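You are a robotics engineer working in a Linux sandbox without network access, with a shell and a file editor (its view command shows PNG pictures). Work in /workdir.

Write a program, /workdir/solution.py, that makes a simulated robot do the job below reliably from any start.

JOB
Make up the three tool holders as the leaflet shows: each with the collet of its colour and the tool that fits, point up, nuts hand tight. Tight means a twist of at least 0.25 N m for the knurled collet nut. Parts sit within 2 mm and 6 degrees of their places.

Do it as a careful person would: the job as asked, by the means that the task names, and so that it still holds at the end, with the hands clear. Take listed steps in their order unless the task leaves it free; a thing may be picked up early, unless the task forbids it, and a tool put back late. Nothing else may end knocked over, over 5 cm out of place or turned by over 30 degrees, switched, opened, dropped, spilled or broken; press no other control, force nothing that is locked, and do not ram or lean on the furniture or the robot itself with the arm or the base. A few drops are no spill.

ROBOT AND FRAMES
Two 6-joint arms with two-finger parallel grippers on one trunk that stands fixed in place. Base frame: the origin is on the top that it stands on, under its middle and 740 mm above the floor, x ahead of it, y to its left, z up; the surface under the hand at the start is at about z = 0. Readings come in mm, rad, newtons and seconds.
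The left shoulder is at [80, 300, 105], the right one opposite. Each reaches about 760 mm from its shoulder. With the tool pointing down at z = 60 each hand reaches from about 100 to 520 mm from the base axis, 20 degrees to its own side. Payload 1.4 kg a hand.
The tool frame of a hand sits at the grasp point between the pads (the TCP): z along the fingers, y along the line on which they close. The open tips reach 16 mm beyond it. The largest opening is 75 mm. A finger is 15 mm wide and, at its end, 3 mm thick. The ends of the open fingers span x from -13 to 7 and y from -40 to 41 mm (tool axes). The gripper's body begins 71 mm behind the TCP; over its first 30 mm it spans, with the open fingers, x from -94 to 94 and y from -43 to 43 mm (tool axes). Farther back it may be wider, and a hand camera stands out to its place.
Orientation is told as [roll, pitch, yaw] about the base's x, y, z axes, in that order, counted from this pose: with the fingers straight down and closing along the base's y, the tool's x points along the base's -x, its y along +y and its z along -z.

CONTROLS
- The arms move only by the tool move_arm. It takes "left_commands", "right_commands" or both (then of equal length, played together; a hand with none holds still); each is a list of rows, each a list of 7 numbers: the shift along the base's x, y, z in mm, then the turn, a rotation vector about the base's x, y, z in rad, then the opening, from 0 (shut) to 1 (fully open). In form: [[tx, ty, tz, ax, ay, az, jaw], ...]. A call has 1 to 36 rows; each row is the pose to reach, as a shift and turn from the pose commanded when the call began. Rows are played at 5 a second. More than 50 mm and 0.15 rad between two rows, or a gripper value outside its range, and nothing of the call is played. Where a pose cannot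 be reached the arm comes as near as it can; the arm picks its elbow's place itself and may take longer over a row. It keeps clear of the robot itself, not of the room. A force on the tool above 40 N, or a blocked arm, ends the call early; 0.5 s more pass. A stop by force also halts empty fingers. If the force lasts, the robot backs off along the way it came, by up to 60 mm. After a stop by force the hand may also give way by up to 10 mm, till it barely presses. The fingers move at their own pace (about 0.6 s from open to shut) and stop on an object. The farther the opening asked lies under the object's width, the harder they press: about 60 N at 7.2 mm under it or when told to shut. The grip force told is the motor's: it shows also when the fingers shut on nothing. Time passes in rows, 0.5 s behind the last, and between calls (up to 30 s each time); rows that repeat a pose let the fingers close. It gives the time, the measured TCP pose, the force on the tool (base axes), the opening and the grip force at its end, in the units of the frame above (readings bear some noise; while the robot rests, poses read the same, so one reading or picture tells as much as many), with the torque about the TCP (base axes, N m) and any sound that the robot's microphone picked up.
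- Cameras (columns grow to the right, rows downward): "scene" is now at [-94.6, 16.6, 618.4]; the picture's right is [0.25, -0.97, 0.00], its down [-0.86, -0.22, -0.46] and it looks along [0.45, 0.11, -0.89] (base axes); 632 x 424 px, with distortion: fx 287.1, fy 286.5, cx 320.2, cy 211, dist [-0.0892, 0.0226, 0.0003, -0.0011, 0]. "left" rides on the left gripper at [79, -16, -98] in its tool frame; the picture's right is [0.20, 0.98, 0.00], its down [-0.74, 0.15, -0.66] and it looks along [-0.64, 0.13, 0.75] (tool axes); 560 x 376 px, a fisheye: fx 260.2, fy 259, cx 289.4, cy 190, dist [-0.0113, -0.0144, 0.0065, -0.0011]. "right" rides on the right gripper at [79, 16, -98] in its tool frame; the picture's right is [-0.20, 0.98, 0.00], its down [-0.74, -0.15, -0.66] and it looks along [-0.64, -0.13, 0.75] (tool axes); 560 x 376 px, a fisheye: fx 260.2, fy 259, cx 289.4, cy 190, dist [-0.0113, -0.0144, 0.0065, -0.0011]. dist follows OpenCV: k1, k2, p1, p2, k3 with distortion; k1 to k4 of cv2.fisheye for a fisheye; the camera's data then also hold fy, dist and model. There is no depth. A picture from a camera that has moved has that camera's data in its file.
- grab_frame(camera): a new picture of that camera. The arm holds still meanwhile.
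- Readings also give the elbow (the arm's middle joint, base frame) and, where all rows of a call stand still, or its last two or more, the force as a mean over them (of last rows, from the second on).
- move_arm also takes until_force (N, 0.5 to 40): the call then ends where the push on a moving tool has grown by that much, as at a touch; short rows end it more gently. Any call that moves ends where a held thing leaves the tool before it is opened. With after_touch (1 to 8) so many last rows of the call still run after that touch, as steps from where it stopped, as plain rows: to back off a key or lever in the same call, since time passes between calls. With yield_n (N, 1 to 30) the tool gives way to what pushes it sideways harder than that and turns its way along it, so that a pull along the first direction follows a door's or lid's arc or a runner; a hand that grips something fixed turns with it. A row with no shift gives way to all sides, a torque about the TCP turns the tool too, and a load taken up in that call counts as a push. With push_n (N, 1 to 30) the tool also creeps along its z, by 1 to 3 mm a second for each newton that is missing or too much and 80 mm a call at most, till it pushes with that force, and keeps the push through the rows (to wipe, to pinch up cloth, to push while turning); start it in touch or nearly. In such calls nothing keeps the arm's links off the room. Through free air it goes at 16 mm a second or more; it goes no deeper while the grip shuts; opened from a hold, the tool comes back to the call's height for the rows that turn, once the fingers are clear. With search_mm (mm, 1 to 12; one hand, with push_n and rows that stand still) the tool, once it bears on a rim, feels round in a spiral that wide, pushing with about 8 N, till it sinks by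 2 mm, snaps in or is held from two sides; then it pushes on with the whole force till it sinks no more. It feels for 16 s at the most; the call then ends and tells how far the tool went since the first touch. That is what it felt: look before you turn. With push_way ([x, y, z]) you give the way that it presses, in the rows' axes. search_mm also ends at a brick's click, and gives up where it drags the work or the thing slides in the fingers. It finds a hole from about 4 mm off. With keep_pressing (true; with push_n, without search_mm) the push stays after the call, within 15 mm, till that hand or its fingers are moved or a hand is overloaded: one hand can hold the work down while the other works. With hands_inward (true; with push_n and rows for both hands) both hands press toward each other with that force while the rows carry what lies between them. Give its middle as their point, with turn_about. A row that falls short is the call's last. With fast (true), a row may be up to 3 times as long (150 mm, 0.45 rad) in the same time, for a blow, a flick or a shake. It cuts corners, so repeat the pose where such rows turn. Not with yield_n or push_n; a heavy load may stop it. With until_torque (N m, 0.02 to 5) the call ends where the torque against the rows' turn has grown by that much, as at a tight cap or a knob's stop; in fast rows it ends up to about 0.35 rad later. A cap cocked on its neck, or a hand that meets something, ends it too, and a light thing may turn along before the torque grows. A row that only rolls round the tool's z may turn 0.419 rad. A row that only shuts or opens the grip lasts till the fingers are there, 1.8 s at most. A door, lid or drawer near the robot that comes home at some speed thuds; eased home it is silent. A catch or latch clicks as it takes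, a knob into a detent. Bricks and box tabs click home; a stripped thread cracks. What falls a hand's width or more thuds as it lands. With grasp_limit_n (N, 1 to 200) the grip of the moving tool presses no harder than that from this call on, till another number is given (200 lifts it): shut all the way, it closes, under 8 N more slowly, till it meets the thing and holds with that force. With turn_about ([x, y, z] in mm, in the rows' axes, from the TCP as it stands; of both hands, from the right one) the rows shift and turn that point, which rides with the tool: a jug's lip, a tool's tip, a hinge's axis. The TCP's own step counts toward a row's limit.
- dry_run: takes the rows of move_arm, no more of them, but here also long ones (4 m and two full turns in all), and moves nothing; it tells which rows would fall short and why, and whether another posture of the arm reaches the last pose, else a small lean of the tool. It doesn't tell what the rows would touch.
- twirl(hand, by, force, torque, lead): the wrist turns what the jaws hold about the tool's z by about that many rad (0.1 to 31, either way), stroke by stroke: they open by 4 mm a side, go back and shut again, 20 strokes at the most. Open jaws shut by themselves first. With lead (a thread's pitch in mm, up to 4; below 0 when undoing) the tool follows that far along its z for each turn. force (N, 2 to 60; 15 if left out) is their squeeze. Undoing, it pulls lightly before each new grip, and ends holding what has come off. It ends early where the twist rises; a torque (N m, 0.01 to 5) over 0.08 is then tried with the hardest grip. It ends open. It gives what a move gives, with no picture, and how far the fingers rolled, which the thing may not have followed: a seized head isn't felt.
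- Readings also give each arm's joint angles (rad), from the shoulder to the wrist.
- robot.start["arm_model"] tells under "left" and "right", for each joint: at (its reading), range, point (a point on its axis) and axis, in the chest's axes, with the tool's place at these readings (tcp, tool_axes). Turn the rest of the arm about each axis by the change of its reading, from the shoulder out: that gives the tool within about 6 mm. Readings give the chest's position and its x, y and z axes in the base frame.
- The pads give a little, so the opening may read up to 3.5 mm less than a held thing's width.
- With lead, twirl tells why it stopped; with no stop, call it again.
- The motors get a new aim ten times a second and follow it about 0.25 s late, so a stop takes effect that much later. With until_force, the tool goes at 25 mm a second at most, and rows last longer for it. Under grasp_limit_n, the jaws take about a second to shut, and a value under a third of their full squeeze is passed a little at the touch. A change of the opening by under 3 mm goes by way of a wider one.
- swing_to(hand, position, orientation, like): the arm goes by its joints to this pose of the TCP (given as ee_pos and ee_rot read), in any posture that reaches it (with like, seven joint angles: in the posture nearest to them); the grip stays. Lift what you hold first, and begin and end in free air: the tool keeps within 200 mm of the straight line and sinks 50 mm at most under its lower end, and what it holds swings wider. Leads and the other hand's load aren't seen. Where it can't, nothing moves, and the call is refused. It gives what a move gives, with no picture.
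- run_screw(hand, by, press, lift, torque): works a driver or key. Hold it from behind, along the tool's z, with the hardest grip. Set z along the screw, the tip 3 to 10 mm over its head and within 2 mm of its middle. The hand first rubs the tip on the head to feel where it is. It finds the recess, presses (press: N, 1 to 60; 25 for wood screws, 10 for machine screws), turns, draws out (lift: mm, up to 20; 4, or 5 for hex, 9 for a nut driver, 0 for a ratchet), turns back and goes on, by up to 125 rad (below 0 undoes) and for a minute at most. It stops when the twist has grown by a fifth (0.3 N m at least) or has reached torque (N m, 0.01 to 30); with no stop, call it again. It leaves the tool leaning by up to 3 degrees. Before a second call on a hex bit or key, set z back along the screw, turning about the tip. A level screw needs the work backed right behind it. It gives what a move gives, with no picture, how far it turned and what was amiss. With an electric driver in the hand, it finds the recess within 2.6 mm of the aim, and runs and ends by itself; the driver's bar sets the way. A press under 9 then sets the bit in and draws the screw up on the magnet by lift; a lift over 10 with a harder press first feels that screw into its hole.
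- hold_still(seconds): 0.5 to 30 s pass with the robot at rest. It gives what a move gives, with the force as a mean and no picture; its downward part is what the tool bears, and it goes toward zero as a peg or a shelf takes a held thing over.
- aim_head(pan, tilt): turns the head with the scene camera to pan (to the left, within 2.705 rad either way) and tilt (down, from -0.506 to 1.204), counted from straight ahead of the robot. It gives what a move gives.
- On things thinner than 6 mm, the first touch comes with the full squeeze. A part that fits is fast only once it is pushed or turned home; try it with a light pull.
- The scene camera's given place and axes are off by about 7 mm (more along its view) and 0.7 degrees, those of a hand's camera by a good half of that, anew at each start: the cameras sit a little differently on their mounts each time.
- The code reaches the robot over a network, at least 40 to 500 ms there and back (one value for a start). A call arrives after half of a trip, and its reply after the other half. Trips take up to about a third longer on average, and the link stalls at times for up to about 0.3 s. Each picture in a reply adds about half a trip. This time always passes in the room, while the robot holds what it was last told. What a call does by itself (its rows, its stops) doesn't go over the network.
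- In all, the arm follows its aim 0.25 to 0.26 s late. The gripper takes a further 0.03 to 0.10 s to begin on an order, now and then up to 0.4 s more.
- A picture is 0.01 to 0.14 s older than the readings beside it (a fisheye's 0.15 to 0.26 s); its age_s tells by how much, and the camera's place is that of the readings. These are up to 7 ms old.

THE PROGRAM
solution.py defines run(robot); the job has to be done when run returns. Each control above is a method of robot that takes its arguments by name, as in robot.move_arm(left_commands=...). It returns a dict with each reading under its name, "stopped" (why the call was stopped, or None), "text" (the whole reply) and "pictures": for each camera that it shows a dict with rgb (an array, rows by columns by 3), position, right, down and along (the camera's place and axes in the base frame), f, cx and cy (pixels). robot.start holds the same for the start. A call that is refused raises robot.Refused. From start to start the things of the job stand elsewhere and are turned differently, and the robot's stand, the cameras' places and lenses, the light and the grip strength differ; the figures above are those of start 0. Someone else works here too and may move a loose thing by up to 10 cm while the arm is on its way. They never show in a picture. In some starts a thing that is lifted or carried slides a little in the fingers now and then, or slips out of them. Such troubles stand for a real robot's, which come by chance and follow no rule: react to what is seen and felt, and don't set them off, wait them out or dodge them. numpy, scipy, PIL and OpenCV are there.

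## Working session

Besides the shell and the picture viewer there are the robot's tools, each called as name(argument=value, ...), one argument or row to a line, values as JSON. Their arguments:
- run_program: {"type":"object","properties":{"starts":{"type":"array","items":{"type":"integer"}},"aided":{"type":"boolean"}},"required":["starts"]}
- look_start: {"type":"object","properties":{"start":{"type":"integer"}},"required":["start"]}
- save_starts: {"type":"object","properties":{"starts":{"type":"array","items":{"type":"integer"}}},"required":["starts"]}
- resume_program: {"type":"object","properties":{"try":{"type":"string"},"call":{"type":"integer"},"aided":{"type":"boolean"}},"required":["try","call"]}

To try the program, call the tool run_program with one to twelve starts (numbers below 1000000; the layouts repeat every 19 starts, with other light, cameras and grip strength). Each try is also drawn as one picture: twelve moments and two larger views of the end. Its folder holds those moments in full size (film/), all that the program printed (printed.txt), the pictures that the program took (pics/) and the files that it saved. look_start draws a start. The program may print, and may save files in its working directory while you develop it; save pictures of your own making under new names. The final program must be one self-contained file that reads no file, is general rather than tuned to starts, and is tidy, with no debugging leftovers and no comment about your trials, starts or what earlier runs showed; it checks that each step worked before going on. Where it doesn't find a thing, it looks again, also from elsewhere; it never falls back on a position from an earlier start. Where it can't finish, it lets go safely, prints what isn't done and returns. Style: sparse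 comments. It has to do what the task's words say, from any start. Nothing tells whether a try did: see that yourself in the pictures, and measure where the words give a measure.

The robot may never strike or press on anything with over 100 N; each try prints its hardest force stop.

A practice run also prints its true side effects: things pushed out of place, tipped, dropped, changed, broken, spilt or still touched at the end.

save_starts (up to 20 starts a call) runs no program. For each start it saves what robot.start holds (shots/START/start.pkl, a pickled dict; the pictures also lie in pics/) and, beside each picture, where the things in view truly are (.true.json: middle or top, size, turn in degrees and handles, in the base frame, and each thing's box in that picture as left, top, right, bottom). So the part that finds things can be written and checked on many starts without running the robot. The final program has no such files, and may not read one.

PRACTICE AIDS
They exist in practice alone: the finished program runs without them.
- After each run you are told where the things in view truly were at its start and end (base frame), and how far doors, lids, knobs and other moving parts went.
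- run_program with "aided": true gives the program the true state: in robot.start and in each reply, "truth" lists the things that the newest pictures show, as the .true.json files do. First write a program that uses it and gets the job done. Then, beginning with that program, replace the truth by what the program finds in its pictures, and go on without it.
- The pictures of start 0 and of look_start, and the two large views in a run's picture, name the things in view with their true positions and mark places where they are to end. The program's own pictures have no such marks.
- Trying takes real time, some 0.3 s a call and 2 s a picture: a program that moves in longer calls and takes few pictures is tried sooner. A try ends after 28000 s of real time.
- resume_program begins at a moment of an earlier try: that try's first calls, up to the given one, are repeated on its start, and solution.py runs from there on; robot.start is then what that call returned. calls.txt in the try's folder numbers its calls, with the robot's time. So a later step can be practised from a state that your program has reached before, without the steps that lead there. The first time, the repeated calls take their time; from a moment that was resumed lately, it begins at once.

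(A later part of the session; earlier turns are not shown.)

```bash
cd /workdir && cat src/f*
```

```text
class Thing:
    def __init__(self, name, shape, pose=None):
        self.name, self.shape, self.pose, self.merit = name, shape, pose, 0.

    @property
    def guesses(self):
        """Where it was last seen, if at all, set level on the bench."""
        return [self.pose.moved(-self.pose.p * UP, swing(self.pose.z, UP))] if self.pose else []


class Part(Thing):
    """A collet, tool or nut. `holder` is set while it sits on one, `slot` while it stands in the tool block."""

    def __init__(self, kind, colour=None):
        shape = NUT if kind == 'nut' else (COLLETS if kind == 'collet' else TOOLS)[colour]
        super().__init__(kind if colour is None else f'{kind} for the {colour} holder', shape)
        self.kind, self.colour, self.width = kind, colour, np.ceil(2 * shape.radius)
        self.tint = colour if kind == 'collet' else dict(red='yellow', blue='steel').get(colour, 'dark')
        self.waist = UP * dict(collet=28, tool=shape.height / 2, nut=10)[kind]
        self.tilts = np.radians(dict(collet=(0, 82.5, 180), tool=(0, *range(62, 119, 2)), nut=(0, 90, 180))[kind])
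        self.holder = self.slot = self.last = None
        self.turned, self.sure, self.eyes, self.traces = 0., 0., [], []

    def lose(self):
        self.last, self.pose, self.holder, self.turned, self.sure = self.pose or self.last, None, None, 0., 0.

    @property
    def place(self):
        return self.pose(self.waist)

    def resting(self, place, axis=UP, tilt=None):
        """Its pose with the waist over a place that it stands or lies on, pointing about that way."""
        tilt = tilt or min(self.tilts, key=lambda tilt: abs(tilt - angle(axis, UP)))
        R = rot(UP * np.arctan2(axis[1], axis[0]) * (0 < tilt < np.pi)) @ rot((0, tilt, 0))
        return Pose(place - R @ self.waist * (1, 1, 0) - UP * (self.shape.profile @ R[2, ::2]).min(), R)

    @property
    def level(self):
        return Pose(self.pose.p, self.resting(self.pose.p, self.pose.z).R)

    @property
    def guesses(self):
        poses = [self.resting(self.place * (1, 1, 0) + z * UP, self.pose.z) for z in LEVELS if self.pose]
        return sorted(poses, key=lambda pose: norm(pose.p - self.pose.p))[:1]

    def update(self, pic, pose):
        """Takes a pose seen in a picture. Which end of a tool is its point is judged from all its pictures."""
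        if self.kind == 'tool' and pose.z[2] < .5:
            sure = fluting(pic, self, pose) + (self.sure * self.pose.z @ pose.z if self.pose else 0)
            pose, self.sure = pose.moved(turn=pose.R[:, 0] * np.pi * (sure < 0), about=pose(self.waist)), abs(sure)
        self.pose = pose

    def span(self, hold):
        return self.shape.height if abs(hold.z[1]) > .7 else self.width

    def opening(self, hold):
        return self.span(hold) + (13 if self.pose.z[2] > .5 else 10)

    def freedoms(self, pose, shift, rise=2.):
        return on_bench(shift, shift * norm(pose.z[:2]) / self.shape.height, rise)


class Sighting:
    """A shape fitted to a picture, from a first pose and within the given freedoms (6 by n)."""

    def __init__(self, pic, shape, pose, freedoms, others=(), pivot=None):
        eye, view = pic.pose.p, pic.pose.inv()
        placed = lambda x: pose.moved(*(freedoms @ x).reshape(2, 3), pivot)
        others = [t for t in others if norm(np.cross(unit(pose.p - eye), t.pose(UP * t.shape.height / 2) - eye))
                  < t.shape.radius + t.shape.height / 2 + shape.radius + shape.height]

        def outline(x):
            edges = shape.edges(placed(x), eye)
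            for thing in others:
                edges = edges[~thing.shape.hides(thing.pose, eye, edges.X, .3)]
            return edges.placed(placed(x).inv())

        self.fit = best_fit(pic, lambda x: view @ placed(x), outline, freedoms.shape[1])
        self.pose, self.score = placed(self.fit.x), self.fit.score


def on_bench(shift, turn=0., rise=2.):
    return np.diag([shift, shift, rise, .004, .004, turn])


def silhouette(pic, pose, pieces):
    mask = np.zeros_like(pic.free)
    for piece in pieces:
        X = pic.pose.local(pose(piece))
        if (X[:, 2] > 5).any():
            fill(mask, pic.lens(X[X[:, 2] > 5]))
    return mask


def painted(pic, part, pose):
    """The pixels that have a part's colour. A collet's cone and an upright steel shank only mirror the bench."""
    pieces, bare = part.shape.pieces(), 3 * (part.kind == 'collet') + 2 * (part.tint == 'steel' and pose.z[2] > .5)
    before = pieces[:bare] if pose.local(pic.pose.p)[2] < part.waist[2] else []
    return silhouette(pic, pose, pieces[bare:]) > silhouette(pic, pose, before)


def paint(pic, part, pose, clear):
    """How well a part's colour fills its outline, and how much of it shows just outside."""
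    inside = painted(pic, part, pose)
    width = int(np.sqrt(inside.sum()) / 10) + 1
    around = grown(inside, 2 * width + 1) & ~grown(inside, width) & clear
    tint, area = pic.tints[part.tint], max((inside & clear).sum() + 3, .6 * inside.sum())
    return tint[inside & clear].sum() / area, tint[around].sum() / (around.sum() + 3)


def fluting(pic, tool, pose):
    """From -1 to 1: how much rougher a tool at that pose looks near its point than near its other end."""
    across = unit(np.cross(pose.z, pose.p - pic.pose.p)) * tool.shape.radius * np.c_[[-.5, 0, .5]]
    lines = [pose(UP * np.arange(z, z + 17, 2)[:, None, None]) + across for z in (4, tool.shape.height - 20)]
    shank, point = (np.median(np.abs(np.diff(sample(pic.tone, pic.project(X)), axis=0)).mean((1, 2))) for X in lines)
    view = pic.shows(pic.project(lines)).mean() * np.sin(angle(pose.z, pose(tool.waist) - pic.pose.p))
    return (point - shank) / (point + shank + .1) * view ** 2


def backing(pic, tool, pose):
    """Above zero if the earlier pictures of a lost tool have its colour at that pose, below zero if not."""
    X = pose(UP * np.linspace(48 if pose.z[2] > .5 else 4, tool.shape.height - 3, 10)[:, None])
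    votes = [sample(trace, pic.lens(camera.local(X)), cv2.INTER_NEAREST) for camera, trace in tool.traces[:-1]
             if norm(camera.p - pose.p) < 330]
    return np.sum(votes) / (np.count_nonzero(votes) + 5)


def peaks(score, floor, apart, most):
    score, found = score.copy(), []
    while len(found) < most and score.max() > floor:
        i, j = np.unravel_index(score.argmax(), score.shape)
        found.append((i, j))
        score[max(i - apart, 0):i + apart + 1, max(j - apart, 0):j + apart + 1] = floor
    return found


def standing_out(layer, known, inner, outer):
    """Mean of a top view under one stencil less its mean under another, where it is known."""
    spread = lambda image, k: cv2.filter2D(image.astype(np.float32), -1, k.astype(np.float32), borderType=0)
    means = [spread(layer * known, k) / (spread(known, k) + .12 * k.sum()) for k in (inner, outer)]
    return 1.12 * (means[0] - means[1])


class Scene:
    """What is known of the bench."""

    CENTRE, HALF = (310, 0), (400, 850)
    LEAST_MERIT = dict(collet=.95, tool=.85, nut=1.15)

    def __init__(self, arms):
        self.arms, self.fixture = arms, None
        self.fixed = [Thing('post', POST_FOOT, Pose()), Thing('post', POST, Pose(R=rot((0, -.44, 0))))]
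        self.feet = {arm: Thing('arm', ARM_FOOT, Pose(arm.base * (1, 1, 0))) for arm in arms}
        self.fixed += [Thing('arm plate', ARM_PLATE, foot.pose) for foot in self.feet.values()]
        self.holders, self.ghosts = {}, []
        self.leaflet = Thing('leaflet', LEAFLET)
        self.tool_block, self.collet_block = Thing('tool block', TOOL_BLOCK), Thing('collet block', COLLET_BLOCK)
        self.collets, self.tools = ({c: Part(kind, c) for c in COLOURS} for kind in ('collet', 'tool'))
        self.nuts = [Part('nut') for _ in COLOURS]

    @property
    def parts(self):
        return [*self.collets.values(), *self.tools.values(), *self.nuts]

    def things(self, *but):
        everything = [*self.fixed, *self.feet.values(), *self.holders.values(), self.leaflet, self.tool_block,
                      self.collet_block, *self.parts]
        return [t for t in everything if t.pose is not None and t not in but]

    def clear_of(self, pic, things):
        mask = np.zeros_like(pic.free)
        for thing in things:
            mask |= silhouette(pic, thing.pose, thing.shape.pieces())
        return (pic.free > 0) & ~grown(mask, 2)

    def hide_arms(self, pic, arms):
        for arm in arms:
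            X, r = arm.body(arm.q, arm.gap)
            X = pic.pose.local(X)
            ahead = X[:, 2] > .3 * norm(X)
            X, r = X[ahead], r[ahead] + np.where(r[ahead] < 50, 6 if arm.views else 22, 9)
            sizes = norm(pic.lens(X + r[:, None] * unit(np.cross(X, UP))) - pic.lens(X))
            for (u, v), size in zip(pic.lens(X), sizes):
                cv2.circle(pic.free, (int(u), int(v)), int(size) + 1, 0, -1)

    def spots(self, pic, tint, radius, heights, clear, centre, half):
        """Places where something round of that colour seems to be."""
        step = max(2., radius / 7)
        places = grid(centre, half, step)
        pixels = [pic.project(places + UP * z) for z in heights]
        seen = [sample(clear.astype(np.uint8), uv, cv2.INTER_NEAREST) > 0 for uv in pixels]
        layer = np.min([np.where(s, sample(pic.tints[tint], uv), 1) for s, uv in zip(seen, pixels)], 0)
        n = int(1.6 * radius / step) + 1
        r = norm(grid((0, 0), n * step, step))
        score = standing_out(layer, np.any(seen, 0), r < radius, (r > radius + 3) & (r < n * step))
        return [places[ij] for ij in peaks(score, .25, int(1.5 * radius / step), 10)]

    def slabs(self, pic, height, inner, outer, angles, clear, centre, half, most):
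        """Poses at which a pale patch matches stencils, given as (x from, x to, half length)."""
        places = grid(centre, half, 5)
        uv = pic.project(places + UP * height)
        layer, known = sample(pic.tints['pale'], uv), sample(clear.astype(np.uint8), uv, cv2.INTER_NEAREST)
        cells, scores = grid((0, 0), 5 * (int(np.hypot(outer[0], outer[2]) / 5) + 1), 5), []
        for a in angles:
            x, y, _ = np.moveaxis(cells @ rot(UP * a), -1, 0)
            within = [(x > x0) & (x < x1) & (np.abs(y) < h) for x0, x1, h in (inner, outer)]
            scores.append(standing_out(layer, known, within[0], within[1] & ~within[0]))
        best = np.argmax(scores, 0)
        return [Pose(places[ij], rot(UP * angles[best[ij]])) for ij in peaks(np.max(scores, 0), .4, 10, most)]

    def find_fixture(self, pic):
        bands = [self.spots(pic, c, 10, (70,), pic.free > 0, self.CENTRE, self.HALF) for c in COLOURS]
        bands = [(p + 14 * unit((p - pic.pose.p) * (1, 1, 0)), i) for i, spots in enumerate(bands) for p in spots]
        guesses = []
        for (a, i), (b, j) in combinations(bands, 2):
            apart, turn = norm(a - b), np.arctan((b - a)[0] / ((a - b)[1] + 1e-9))
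            middles = [a, b] if abs(apart - 100) < 16 else [(a + b) / 2] if abs(apart - 200) < 18 else []
            guesses += [Pose(middle, rot(UP * turn)) for middle in middles if i != j]
        given, best = pic.pose, 100
        for guess in guesses:
            placed = lambda x: guess.moved(x[:3] * 8, UP * x[3] * .03)
            fit = best_fit(pic, lambda x: given.inv() @ placed(x),
                           lambda x: fixture_edges(Pose(), placed(x).local(given.p)), 4)
            ring = Edges.circle(70 * UP, 16.5, 3).X
            ring = ring[ring[:, 0] < -8]
            seen = np.array([[sample(pic.tints[c], pic.project(pose(ring))).mean() for c in COLOURS]
                             for pose in holder_poses(placed(fit.x))])
            order = max(permutations(range(3)), key=lambda order: seen[range(3), order].sum())
            if fit.score > .58 and fit.count > best and np.median(seen[range(3), order]) > .25:
                best, found, colours = fit.count, placed(fit.x), [COLOURS[i] for i in order]
        if best == 100:
            return False
        self.fixture = Pose(found.p * (1, 1, 0), found.R)
        poses = holder_poses(self.fixture)
        self.holders = {c: Thing(f'{c} holder', HOLDER, pose) for c, pose in zip(colours, poses)}
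        self.fixed += [Thing('plate', PLATE, self.fixture)] + [Thing('lug', LUG, p @ Pose((34, 0, 0))) for p in poses]
        return True

    def register(self, pic, doubt):
        """Corrects a picture's pose by the fixture; gives the result's covariance if it worked."""
        guess, wide = pic.pose, np.sqrt(np.trace(doubt[3:, 3:]))
        others = [t for t in self.things() if isinstance(t, Part) or t is self.tool_block]
        root = 1.5 * np.linalg.cholesky(doubt)
        camera = lambda x: guess.moved(*(root @ x).reshape(2, 3))

        def outline(x):
            eye = camera(x).p
            edges = fixture_edges(self.fixture, eye)
            for thing in others:
                edges = edges[~thing.shape.hides(thing.pose, eye, edges.X, 1)]
            return edges

        effort = (4, (7, 6, 5, 4, 3, 2, 1.5, 1.5)) if wide > .03 else (1, (4, 3, 2, 1.5, 1.5))
        fit = best_fit(pic, lambda x: camera(x).inv(), outline, 6, *effort)
        pic.fit = fit  #D
        if fit.score > .45 and fit.count > 80:
            pic.pose = camera(fit.x)
            return root @ np.linalg.inv(fit.info / 4 + .05 * np.eye(6)) @ root.T

    def find_leaflet(self, pic):
        guesses = self.slabs(pic, 0, (0, 25, 210), (-25, 25, 235), np.arange(-1.2, 1.2, .05), pic.free > 0,
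                             self.CENTRE, self.HALF, 3)
        leaflet = self.leaflet
        fits = [Sighting(pic, LEAFLET, g, on_bench(15, .04, 4)) for g in guesses + leaflet.guesses]
        fits = [f for f in fits if f.score > .5 and f.fit.count > max(40, .8 * leaflet.merit)]
        if fits:
            best = max(fits, key=lambda f: f.fit.count)
            leaflet.pose, leaflet.merit = best.pose, max(leaflet.merit, best.fit.count)

    def slot_tints(self, pic, block):
        """For each slot of a tool block at that pose, how much it looks like each tool."""
        seen = []
        for slot in TOOL_SLOTS:
            uv = pic.project(block(slot + UP * np.arange(28., 62, 2)[:, None]))
            seen.append([(sample(pic.tints[t.tint], uv) * pic.shows(uv)).mean() for t in self.tools.values()])
        return np.array(seen)

    def find_blocks(self, pic, centre=CENTRE, half=HALF):
        others = self.things(self.tool_block, self.collet_block, *self.tools.values())
        clear = self.clear_of(pic, [t for t in others if not isinstance(t, Part)])
        guesses = self.slabs(pic, 18, (-28, 28, 85), (-48, 48, 107), np.arange(-1.55, 1.6, .1), clear, centre, half, 4)
        known = self.tool_block.guesses + self.collet_block.guesses
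        fits = [Sighting(pic, shape, guess, on_bench(8, .06), others)
                for guess in known + guesses for shape in (TOOL_BLOCK, COLLET_BLOCK) if self.in_reach(guess.p)]
        full, empty = (sorted((f for f in some if min(f.fit.share(0), f.fit.share(1)) > .45 and f.fit.count > 30),
                              key=lambda f: -f.fit.count) for some in (fits[::2], fits[1::2]))
        empty = [f for f in empty if f.fit.share(2) > .6]
        if empty:
            self.collet_block.pose = empty[0].pose
        full = [f for f in full if all(norm(f.pose.p - g.p) > 50 for g in self.collet_block.guesses)]
        return any(self.set_tool_block(pic, f.pose) for f in full)

    def set_tool_block(self, pic, pose):
        """Takes a new pose for the tool block, unless it is far from the old one and the tools don't show in it."""
        before, seen = self.tool_block.pose, self.slot_tints(pic, pose)
        if before and pose.R[:, 0] @ before.R[:, 0] < 0:
            pose, seen = pose.moved(turn=UP * np.pi), seen[::-1]
        jump = norm(pose(TOOL_SLOTS) - before(TOOL_SLOTS)).max() if before else np.inf
        slots = [tool.slot for tool in self.tools.values()]
        if before is None or jump > 130 and None not in slots:
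            slots = max(permutations(range(3)), key=lambda order: seen[order, range(3)] @ (2, 1, .2))
        elif jump > 130:
            return False
        if jump > 20 and any(seen[slot, i] < .3 for i, slot in enumerate(slots[:2]) if slot is not None):
            return False
        self.tool_block.pose = pose
        for tool, slot in zip(self.tools.values(), slots):
            if slot is not None:
                tool.slot, tool.pose = slot, Pose(pose(TOOL_SLOTS[slot]))
        return True

    def find_in_slots(self, pic, tool):
        """Looks whether a lost tool has dropped into a slot right under it."""
        for slot, place in enumerate(self.tool_block.pose(TOOL_SLOTS)):
            if norm((place - tool.last.p)[:2]) < 50 and all(other.slot != slot for other in self.in_block):
                seen = Sighting(pic, tool.shape, Pose(place), on_bench(.4, rise=.05), self.things())
                if seen.score > (.33 if tool.tint == 'steel' else .5) and seen.fit.count > 12:
                    tool.slot, tool.pose = slot, seen.pose

    @property
    def in_block(self):
        return [tool for tool in self.tools.values() if tool.slot is not None]

    def in_reach(self, place):
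        return place[0] > -20 and 80 < min(norm(place - foot.pose.p) for foot in self.feet.values()) < 640

    def ground(self, place):
        """Height of what a part would rest on there."""
        return max([0] + [t.shape.height for t in self.things() if t.shape in (PLATE, COLLET_BLOCK, TOOL_BLOCK)
                          and t.shape.distance(t.pose, [place * (1, 1, 0) + 6 * UP])[0] < 0])

    def leanings(self, tool, place):
        """Directions in which a tool with its middle there would lean on a block or on the plate."""
        half = tool.shape.height / 2
        for way in map(heading, SPINS):
            slope = max(self.ground(place + d * way) / (half + d) for d in np.arange(0, half + 8, 3))
            if 0 < slope < .53:
                yield way + slope * UP

    def afloat(self, part, pose):
        """Whether that is a leaning tool's pose that misses what it should lean on."""
        X = pose(UP * np.c_[np.arange(0, part.shape.height, 2)])
        gap = min(t.shape.distance(t.pose, X).min() for t in self.things(part)) - part.shape.radius
        return part.kind == 'tool' and .05 < abs(pose.z[2]) < .5 and abs(gap) > 3

    def sift(self, pic, block):
        """A block is as grey as steel: over it, only what is bluer or darker than its top counts as steel."""
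        log, pieces, steel = np.log(pic.rgb + 8), block.shape.pieces(), pic.tints['steel']
        over = grown(silhouette(pic, block.pose, pieces), 6)
        top = ~grown(silhouette(pic, block.pose, [p[p[:, 2] > 0] for p in pieces]) * pic.free == 0, 3)
        odd = log - np.median(log[top], 0) if top.any() else 0 * log
        darker = top * ramp(odd.mean(2), -.08, -.18) * ramp(odd.mean(2), -.75, -.55)
        bluer = steel * ramp(odd[..., 2] - odd[..., 0], .04, .1)
        steel[over] = cv2.medianBlur(np.maximum(darker, bluer).astype(np.float32), 5)[over]

    def fallen(self, pic, part, clear):
        """Poses in which a part, whichever way up, could explain a patch of its colour."""
        _, _, stats, middles = cv2.connectedComponentsWithStats(np.uint8((pic.tints[part.tint] > .5) & clear))
        places = pic.on_plane(middles, 12)
        usual = dict(collet=350, tool=.8 * part.width * part.shape.height, nut=1300)[part.kind]
        odd = np.abs(np.log(stats[:, cv2.CC_STAT_AREA] * (norm(places - pic.pose.p) / pic.f[0]) ** 2 / usual))
        near = lambda place: norm((place - part.last.p)[:2]) < 170 if part.kind == 'tool' else self.in_reach(place)
        for uv in [middles[i] for i in np.argsort(odd) if odd[i] < 1.6 and near(places[i])][:5]:
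            poses, axes = [], [UP, -UP, *map(heading, SPINS[::2])]
            if part.kind == 'tool':
                axes = [UP, *map(heading, SPINS[:15]), *self.leanings(part, pic.on_plane(uv, 20))]
            for axis, z in product(axes, LEVELS):
                under = lambda uv: pic.on_plane(uv, part.resting(z * UP, axis)(part.waist)[2]) * (1, 1, 0) + z * UP
                if self.ground(under(uv)) == z:
                    pixels = np.argwhere(painted(pic, part, part.resting(under(uv), axis)))[:, ::-1]
                    poses.append(part.resting(under(2 * uv - np.r_[pixels, [uv]].mean(0)), axis))
            fills = np.array([np.subtract(*paint(pic, part, pose, clear)) for pose in poses])
            yield from (poses[i] for i in np.argsort(-fills)[:10] if fills[i] > max(.25, .6 * fills.max()))

    def sightings(self, pic, parts, centre=CENTRE, half=HALF):
        """Where loose parts of one shape show, the best first."""
        part, others = parts[0], self.things(*parts)
        astray = any(p.last and (pic.fisheye or not p.pose) for p in parts)
        clear = bare = self.clear_of(pic, others)
        if part.tint in COLOURS:
            alike = [t for t in others if t.shape is HOLDER or getattr(t, 'tint', '') == part.tint]
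            clear = self.clear_of(pic, alike + self.in_block * (part.kind == 'tool'))
        elif astray:
            blocks = [block for block in (self.tool_block, self.collet_block) if block.pose]
            clear = self.clear_of(pic, self.things(*parts, *blocks))
            for block in blocks if part.tint == 'steel' else ():
                self.sift(pic, block)
        guesses = list(self.fallen(pic, part, clear)) if astray else []
        if part.kind == 'tool':
            part.traces.append((pic.pose, np.float32(grown(pic.tints[part.tint] > .5, 4) - .7) * clear))
        else:
            radius, heights = (20, (3, 19)) if part.kind == 'nut' else (12, (27, 32))
            guesses += [part.resting(place, axis) for axis in (UP, -UP)[:1 + (astray and part.kind == 'nut')]
                        for place in self.spots(pic, part.tint, radius, heights, clear, centre, half)]
        guesses += [g for p in parts for g in p.guesses if all(norm(g.p - other.p) > 5 for other in guesses)]
        found = []
        for guess, shift in product((g for g in guesses if self.in_reach(g.p)), (5,) if pic.fisheye else (1.5, 5)):
            seen = Sighting(pic, part.shape, guess, part.freedoms(guess, shift), others, guess(part.waist))
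            seen.place, fill = seen.pose(part.waist), np.subtract(*paint(pic, part, seen.pose, clear))
            uv = pic.project(Edges.circle(seen.place * (1, 1, 0), 45, 6).X)
            bench = sample(pic.tints['bench'], uv)[sample(bare.astype(np.uint8), uv, cv2.INTER_NEAREST) > 0]
            room = min(t.shape.distance(t.pose, [seen.pose(10 * UP) + 3 * UP])[0] for t in others)
            doubts = sum(pic.apart(seen.place, p) < 20 for p in self.ghosts)
            backed = backing(pic, part, seen.pose) if part.kind == 'tool' else 0
            seen.merit = seen.score + fill + backed - doubts * (.1 if pic.fisheye else .3)
            seen.why = np.array([seen.score, fill, bench.sum() / (len(bench) + 1), room, seen.fit.count])  #D
            LOG is None and TRIED.append(seen)  #D
            borne = self.ground(seen.place) or bench.sum() > .3 * len(bench) + 1
            likely = min(seen.score, fill) + backed / 2 > .35 and seen.merit > self.LEAST_MERIT[part.kind]
            if likely and borne and room > 2 and not self.afloat(part, seen.pose):
                found.append(seen)
        found.sort(key=lambda seen: -seen.merit)
        return [s for i, s in enumerate(found) if all(pic.apart(s.place, t.place) > 20 for t in found[:i])]

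    def free_places(self, part, near):
        """Open places on the bench, the best first."""
        places = grid(near, 240, 20)
        points = places.reshape(-1, 3)
        room = np.min([t.shape.distance(t.pose, points + 10 * UP) for t in self.things(part)], 0)
        merit = np.where((room > 45) & (points[:, 0] > 90), np.minimum(room, 90) - .25 * norm(points - near), -999)
        return [places[ij] for ij in peaks(merit.reshape(places.shape[:2]), -999, 3, 8)]

    def doubt(self, part):
        """Forgets where a part is, and trusts later sightings at that place less."""
        self.ghosts.append(part.place)
        part.lose()

    def loose(self, parts):
        return [p for p in parts if p.holder is None and all(p is not arm.held for arm in self.arms)]

    def notice(self, pic, centre=CENTRE, half=HALF):
        """Updates the places of the loose things from a picture, and gives the parts that it shows."""
        shown = []
        if self.find_blocks(pic, centre, half):
            for tool in self.tools.values():
                if pic.fisheye and tool.last and not tool.pose:
                    self.find_in_slots(pic, tool)
            shown = self.in_block
        for group in [*([part] for part in self.parts if part.kind != 'nut' and part.slot is None), self.nuts]:
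            loose = [part for part in self.loose(group) if part.kind != 'tool' or part.last and pic.fisheye]
            found = self.sightings(pic, loose, centre, half)[:len(loose)] if loose else []
            apart = np.array([[norm(s.place - p.place) if p.pose else 150 for s in found] for p in loose])
            for i, j in zip(*linear_sum_assignment(np.sqrt(apart))) if found else ():
                part, seen = loose[i], found[j]
                if apart[i, j] < 30 and angle(part.pose.z, seen.pose.z) > .05 and not pic.fisheye:
                    continue
                if apart[i, j] <= 150 or seen.merit > part.merit:
                    part.update(pic, seen.pose)
                    part.merit = seen.merit
                    shown.append(part)
        return shown
```

```bash
cd /workdir && cat src/g* src/h*
```

```text
TILTS = (.2, 0, .35, .5, -.2, .65, -.4, .8, .72, -.55, 1.)


def stance(arm, yaw, radius, height, pitch=0.):
    place = arm.base * (1, 1, 0) + radius * heading(yaw) + height * UP
    return arm.solve(Pose(place, rot(yaw * UP) @ rot((0, -pitch, 0)) @ DOWN))


def hold_of(part, tilt, depth=20):
    """Pose of a part in the tool frame, when the fingers meet its axis at an angle and pass it by `depth` at most."""
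    R = DOWN @ rot((0, tilt, 0))
    pad = np.array([-3., 0, 4] if part.kind == 'nut' else [-1., 0, 8])
    beyond, _, along = (([(7.2, 0, 16), (-4.7, 0, 16)] - pad) @ R).T
    height = dict(nut=3.5, collet=17, tool=part.shape.height - 29)[part.kind] - along.min()
    if abs(tilt) > 2:
        height = part.shape.height - 3.5 - along.max()
    excess = max((beyond * np.sign(tilt)).max() - depth, 0)
    return Pose(pad + R @ (excess * np.sign(tilt), 0, -height), R)


def holds(part, start, end):
    """Ways to hold a part from one pose to another, each with its cost."""
    before, after = angle(start.z, UP), angle(end.z, UP)
    if before + after < .5:
        return [(hold_of(part, tilt), 2 * (tilt - .15) ** 2) for tilt in TILTS]
    tilts = [(sign * ((before + after) / 2 + more), 4 * more ** 2)
             for more in (0, .06, -.06, .12, .22, -.3, .35, .5) for sign in (1, -1)]
    ways = [(hold_of(part, tilt, part.shape.radius - 1), cost) for tilt, cost in tilts]
    if abs(before - after) < .5 and part.kind == 'tool':
        ways += [(hold @ Pose(by * UP), cost + .5) for hold, cost in ways[:2] for by in (-20, 15, 30)]
    elif abs(before - after) < .5:
        ways += [(hold_of(part, sign * (before + more), 4.5), 1)
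                 for more in (0, .3, -.3, .55, -.55) for sign in (1, -1)]
        endwise = [DOWN @ rot((sign * np.pi / 2, 0, 0)) for sign in (1, -1)]
        ways += [(Pose((-1, 0, 9) - R[:, 2] * part.shape.height / 2, R), .5) for R in endwise]
    return ways


def hand_at(place, spin, hold):
    return place @ Pose(R=rot(spin * UP)) @ hold.inv()


class Room:
    """The free space of one arm, while the other one is at rest. The hand stays high until the tools are found."""

    def __init__(self, scene, arm, gap, skip=()):
        self.arm, self.gap = arm, gap
        self.things = scene.things(scene.feet[arm], arm.held, *skip) + [Thing('mast', MAST, Pose((-130, 0, 280)))]
        self.centres = np.array([t.pose(UP * t.shape.height / 2) for t in self.things])
        self.sizes = np.array([np.hypot(t.shape.radius, t.shape.height / 2) for t in self.things])
        other, = (a for a in scene.arms if a is not arm)
        self.other = other.body(other.rest, other.gap)
        self.load, self.floor = np.zeros((0, 4)), 0 if scene.tool_block.pose else 95

    def at(self, q):
        """Least distance to anything; the fingertips may come nearer than the rest, and bear on what is below."""
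        X, r = self.arm.body(q, self.gap)
        X[r < 2] += 2.5 * UP
        r = r + np.clip(.7 * (r - 6), 0, np.where(r < 20, 9, 5))
        least = min(self.arm.leeway(q, self.gap), 4 * (X[:, 2] - r - self.floor * (r < 55)).min())
        X, r = np.r_[X, self.arm.real(q)(self.load[:, :3])], np.r_[r, self.load[:, 3]]
        least = min(least, (norm(X[:, None] - self.other[0]) - r[:, None] - self.other[1]).min() - 20, 60)
        bounds = (norm(X[:, None] - self.centres) - r[:, None]).min(0) - self.sizes
        for i in np.argsort(bounds):
            if bounds[i] < least:
                thing = self.things[i]
                least = min(least, (thing.shape.distance(thing.pose, X) - r).min())
        return least

    def cost(self, poses):
        """How awkward it is to take these poses one after another; infinite if the arm can't."""
        qs = []
        if abs(poses[0].R[2, 1]) > .6:
            return np.inf
        for pose in poses:
            qs.append(self.arm.solve(pose))
            if self.arm.slack(qs[-1]) < .04 or abs(qs[-1][4]) > 1.2:
                return np.inf
        room = min(map(self.at, qs))
        if room < 1:
            return np.inf
        slack, side, roll = min(map(self.arm.slack, qs)), *np.abs(qs).max(0)[4:]
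        failed = sum(2 * ramp(norm(turn), .8, 0) for shift, turn in map(poses[0].to, self.arm.shunned)
                     if norm(shift) < 20)
        return 3 * ramp(room, 20, 0) ** 2 + 1.5 * ramp(slack, .2, .04) ** 2 + .5 * side ** 2 + .1 * roll ** 2 + failed

    def hidden(self, point, eye, grow):
        near = norm(np.cross(self.centres - eye, unit(point - eye))) < self.sizes + grow
        return any(t.shape.distance(t.pose, [point])[0] > grow + 2 and t.shape.hides(t.pose, eye, [point], grow)[0]
                   for t in compress(self.things, near))

    def vantage(self, point, distance, dislike, margin):
        """Motor angles from which the hand's camera has a good view of a point."""
        arm, options = self.arm, []
        for spin, pitch, aside, far in product(SPINS, (-.3, 0, .2, .45, .7), (-.5, 0, .5), (.85, 1, 1.25, 1.6, 2.2)):
            R = rot(spin * UP) @ rot((0, -pitch, 0)) @ DOWN
            eye = point - far * distance * R @ unit((-.39, aside, .92))
            q = arm.solve(Pose(eye - R @ (79, 0, -98), R))
            if arm.slack(q) > .04 and abs(q[4]) < 1.1:
                cost = 2 * abs(np.log(far)) + 3 * abs(aside) + (pitch < 0) + .2 * q[4] ** 2 + .05 * q[5] ** 2
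                options.append((cost + dislike(q, eye), q, eye))
        for _, q, eye in sorted(options, key=lambda option: option[0]):
            if self.at(q) > margin and not self.hidden(point, eye, 13):
                return q
        raise Trouble('there is no place to look from')

    def route(self, start, end, margin):
        """Motor angles along a free way between two postures; a load is kept upright if it can be."""
        arm = self.arm

        def upright(q):
            pose = arm.real(q)
            return arm.solve(pose.moved(turn=swing((pose @ arm.hold).z, UP)))

        manners = [(np.copy, margin, 300), (np.copy, margin / 2, 600)]
        if arm.held:
            shape = arm.held.shape
            heights = np.linspace(min(shape.radius, 11), shape.height - min(shape.radius, 11), 6)
            self.load = np.c_[arm.hold(heights[:, None] * UP), np.full(6, 1.1 * shape.radius)]
            if max(angle((arm.real(q) @ arm.hold).z, UP) for q in (start, end)) < .12:
                manners.insert(0, (upright, .8 * margin, 200))
        for manner in manners:
            if path := self.connect(start, end, *manner):
                return path
        raise Trouble('there is no free way for the arm')

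    def connect(self, start, end, posture, margin, tries):
        arm, ends = self.arm, [(q, self.at(q) - 2) for q in (start, end)]
        span = lambda a, b: norm((b - a) * arm.LEVERS)
        steps = lambda a, b: np.linspace(a, b, int(span(a, b) / 18) + 2)[1:]
        slack = min(.02, arm.slack(start) - .01)

        def allowed(q):
            return arm.slack(q) > slack and self.at(q) > min(margin, *(room + .12 * span(q, e) for e, room in ends))

        free = lambda a, b: all(allowed(posture(q)) for q in [*steps(a, b)[::-4], *steps(a, b)])
        chance, high = np.random.default_rng(0), stance(arm, 0, 250, 260, .75)
        trees, whole = ([[start]], [[end]]), [start, end] if free(start, end) else None
        for i in range(tries):
            if whole:
                return [posture(q) for a, b in zip(whole, whole[1:]) for q in steps(a, b)][:-1] + [end]
            mine, theirs = trees[i % 2], trees[1 - i % 2]
            path = mine[0 if i < 12 else chance.integers(len(mine))]
            q = path[-1] + (high - path[-1]) * (0, 1, 1, 1, 1, 1) * ((i // 2 + 1) / 6 if i < 12 else chance.random())
            q = posture(q + chance.normal(size=6) * (.3, .25, .3, .3, .2, .6) * (i >= 12) * chance.random())
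            if free(path[-1], q):
                mine.append(path + [q])
                for back in sorted(theirs, key=lambda back: span(back[-1], q))[:3]:
                    if not whole and free(q, back[-1]):
                        whole = (mine[-1] + back[::-1])[::-1 if i % 2 else 1]


class Rig:
    """The robot at its bench: looks, and moves one arm at a time through free space."""

    HEAD_DOUBT = np.diag([5, 5, 10, .009, .009, .009]) ** 2

    def __init__(self, robot):
        self.robot = robot
        self.arms = [Arm(robot, name) for name in HANDS]
        self.scene = Scene(self.arms)

    def other(self, arm):
        return self.arms[arm is self.arms[0]]

    def look(self, arm):
        """Takes a picture by hand; where it shows the fixture, the arm learns where it really is."""
        trim, arm.trim = arm.trim, Pose()
        pic = arm.picture()
        self.scene.hide_arms(pic, [self.other(arm)])
        play, doubt = arm.camera_doubt(arm.q)
        covariance = self.scene.register(pic, play + doubt)
        if covariance is None:
            arm.trim, pic.pose = trim, trim @ pic.pose
        else:
            arm.learn(lambda error: np.r_[pic.pose.to(arm.real(arm.q, error) @ arm.mount(error))], play + covariance)
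            arm.trim = pic.pose @ (arm.tool @ arm.mount()).inv()
            arm.views += 1
        pic.anchored = covariance is not None
        return pic

    def glance(self, data=None):
        """Brings the scene up to date from the head's camera."""
        scene, pic = self.scene, Picture(data or self.robot.grab_frame(camera='scene')['pictures']['scene'])
        scene.hide_arms(pic, self.arms)
        if scene.fixture or scene.find_fixture(pic):
            scene.register(pic, self.HEAD_DOUBT)
            scene.find_leaflet(pic)
            scene.notice(pic)
        return pic

    def travel(self, arm, q, gap=None):
        self.park(self.other(arm))
        self.drive(arm, q, gap)

    def drive(self, arm, q, gap=None):
        room = Room(self.scene, arm, max(gap or 0, arm.gap))
        path = room.route(arm.joints(arm.aim), q, 25 if arm.views else 45)
        arm.trim, arm.lead = Pose(), arm.FRICTION.copy()
        arm.play(arm.paced(path, 28 if arm.held else 38) + [q], gap)

    def park(self, arm):
        if norm(arm.rest - arm.q) > .15:
            self.drive(arm, arm.rest)

    def stand_back(self):
        for arm in self.arms:
            self.park(arm)

    def view(self, arm, point, dislike):
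        room = Room(self.scene, arm, arm.OPENING)
        self.travel(arm, room.vantage(point, 210, dislike, 25 if arm.views else 45), arm.OPENING)
        return self.look(arm)

    def view_anew(self, arm, point, eyes):
        """Looks at a point from a place that is not yet in the list, and adds it."""
        pic = self.view(arm, point, lambda q, eye: sum(ramp(norm(eye - e), 150, 0) for e in eyes)
                        + 2 * angle(eye - point, UP) ** 2)
        eyes.append(pic.pose.p)
        return pic

    def inspect(self, point, eyes):
        """Looks at a point with the nearer hand, and gives the parts that show."""
        for arm in sorted(self.arms, key=lambda arm: norm(arm.base - point)):
            with suppress(Trouble):
                return self.scene.notice(self.view_anew(arm, point, eyes))
        return []

    def calibrate(self, arm):
        """Looks at the fixture with the wrist bent in different ways."""
        nearest = min((h.pose.p for h in self.scene.holders.values()), key=lambda p: norm(p - arm.base))
        for wrist in ((0, 0, 0), (-.3, .5, 1.2), (-1.1, 0, 0), (-.3, -.5, -1.2), (-.5, 0, 0), (0, 0, .6), (0, 0, -.6)):
            if arm.views < 4:
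                pic = self.view(arm, nearest + 60 * UP, lambda q, eye: norm((q[3:] - wrist) * (3, 2, 1)))
                if pic.anchored:
                    self.scene.notice(pic)
        if arm.views < 2:
            raise Trouble(f'the {arm.name} camera does not find the fixture')

    def survey(self):
        scene = self.scene
        self.glance(self.robot.start['pictures']['scene'])
        for pan, tilt in ((0, 1.), (-.4, .9), (.4, .9), (0, 1.2)):
            if not (scene.fixture and scene.leaflet.pose):
                self.robot.aim_head(pan=pan, tilt=tilt)
                self.glance()
        if not scene.fixture:
            raise Trouble('the holders are not to be seen')
        self.robot.aim_head(pan=0, tilt=1.05)
        for arm in self.arms:
            self.calibrate(arm)
            arm.rest = stance(arm, 1.5 * arm.side, 370, 230, .55)
            self.park(arm)
        self.search(scene.tools['red'])

    def search(self, part):
        """Looks for a part from one place after another, beginning where it was last."""
        scene, eyes = self.scene, []
        places = [arm.base * (1, 1, 0) + r * heading(a * arm.side) for r, a in
                  ((160, .7), (330, .7), (240, 1.7), (300, -.2), (230, -1.1), (450, -.5), (480, .2))
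                  for arm in self.arms[::-1]]
        places += [scene.fixture((x, y, 0)) for x in (110, -110) for y in (-100, 100)]
        if part.last:
            places = sorted([part.last.p * (1, 1, 0)] * 4 + places, key=lambda p: norm(p - part.last.p))
        self.stand_back()
        for place in places:
            self.glance()
            if part.pose is None:
                self.inspect(place + 15 * UP, eyes)
            if part.pose:
                return
        raise DeadEnd(f'the {part.name} is nowhere to be seen')
```

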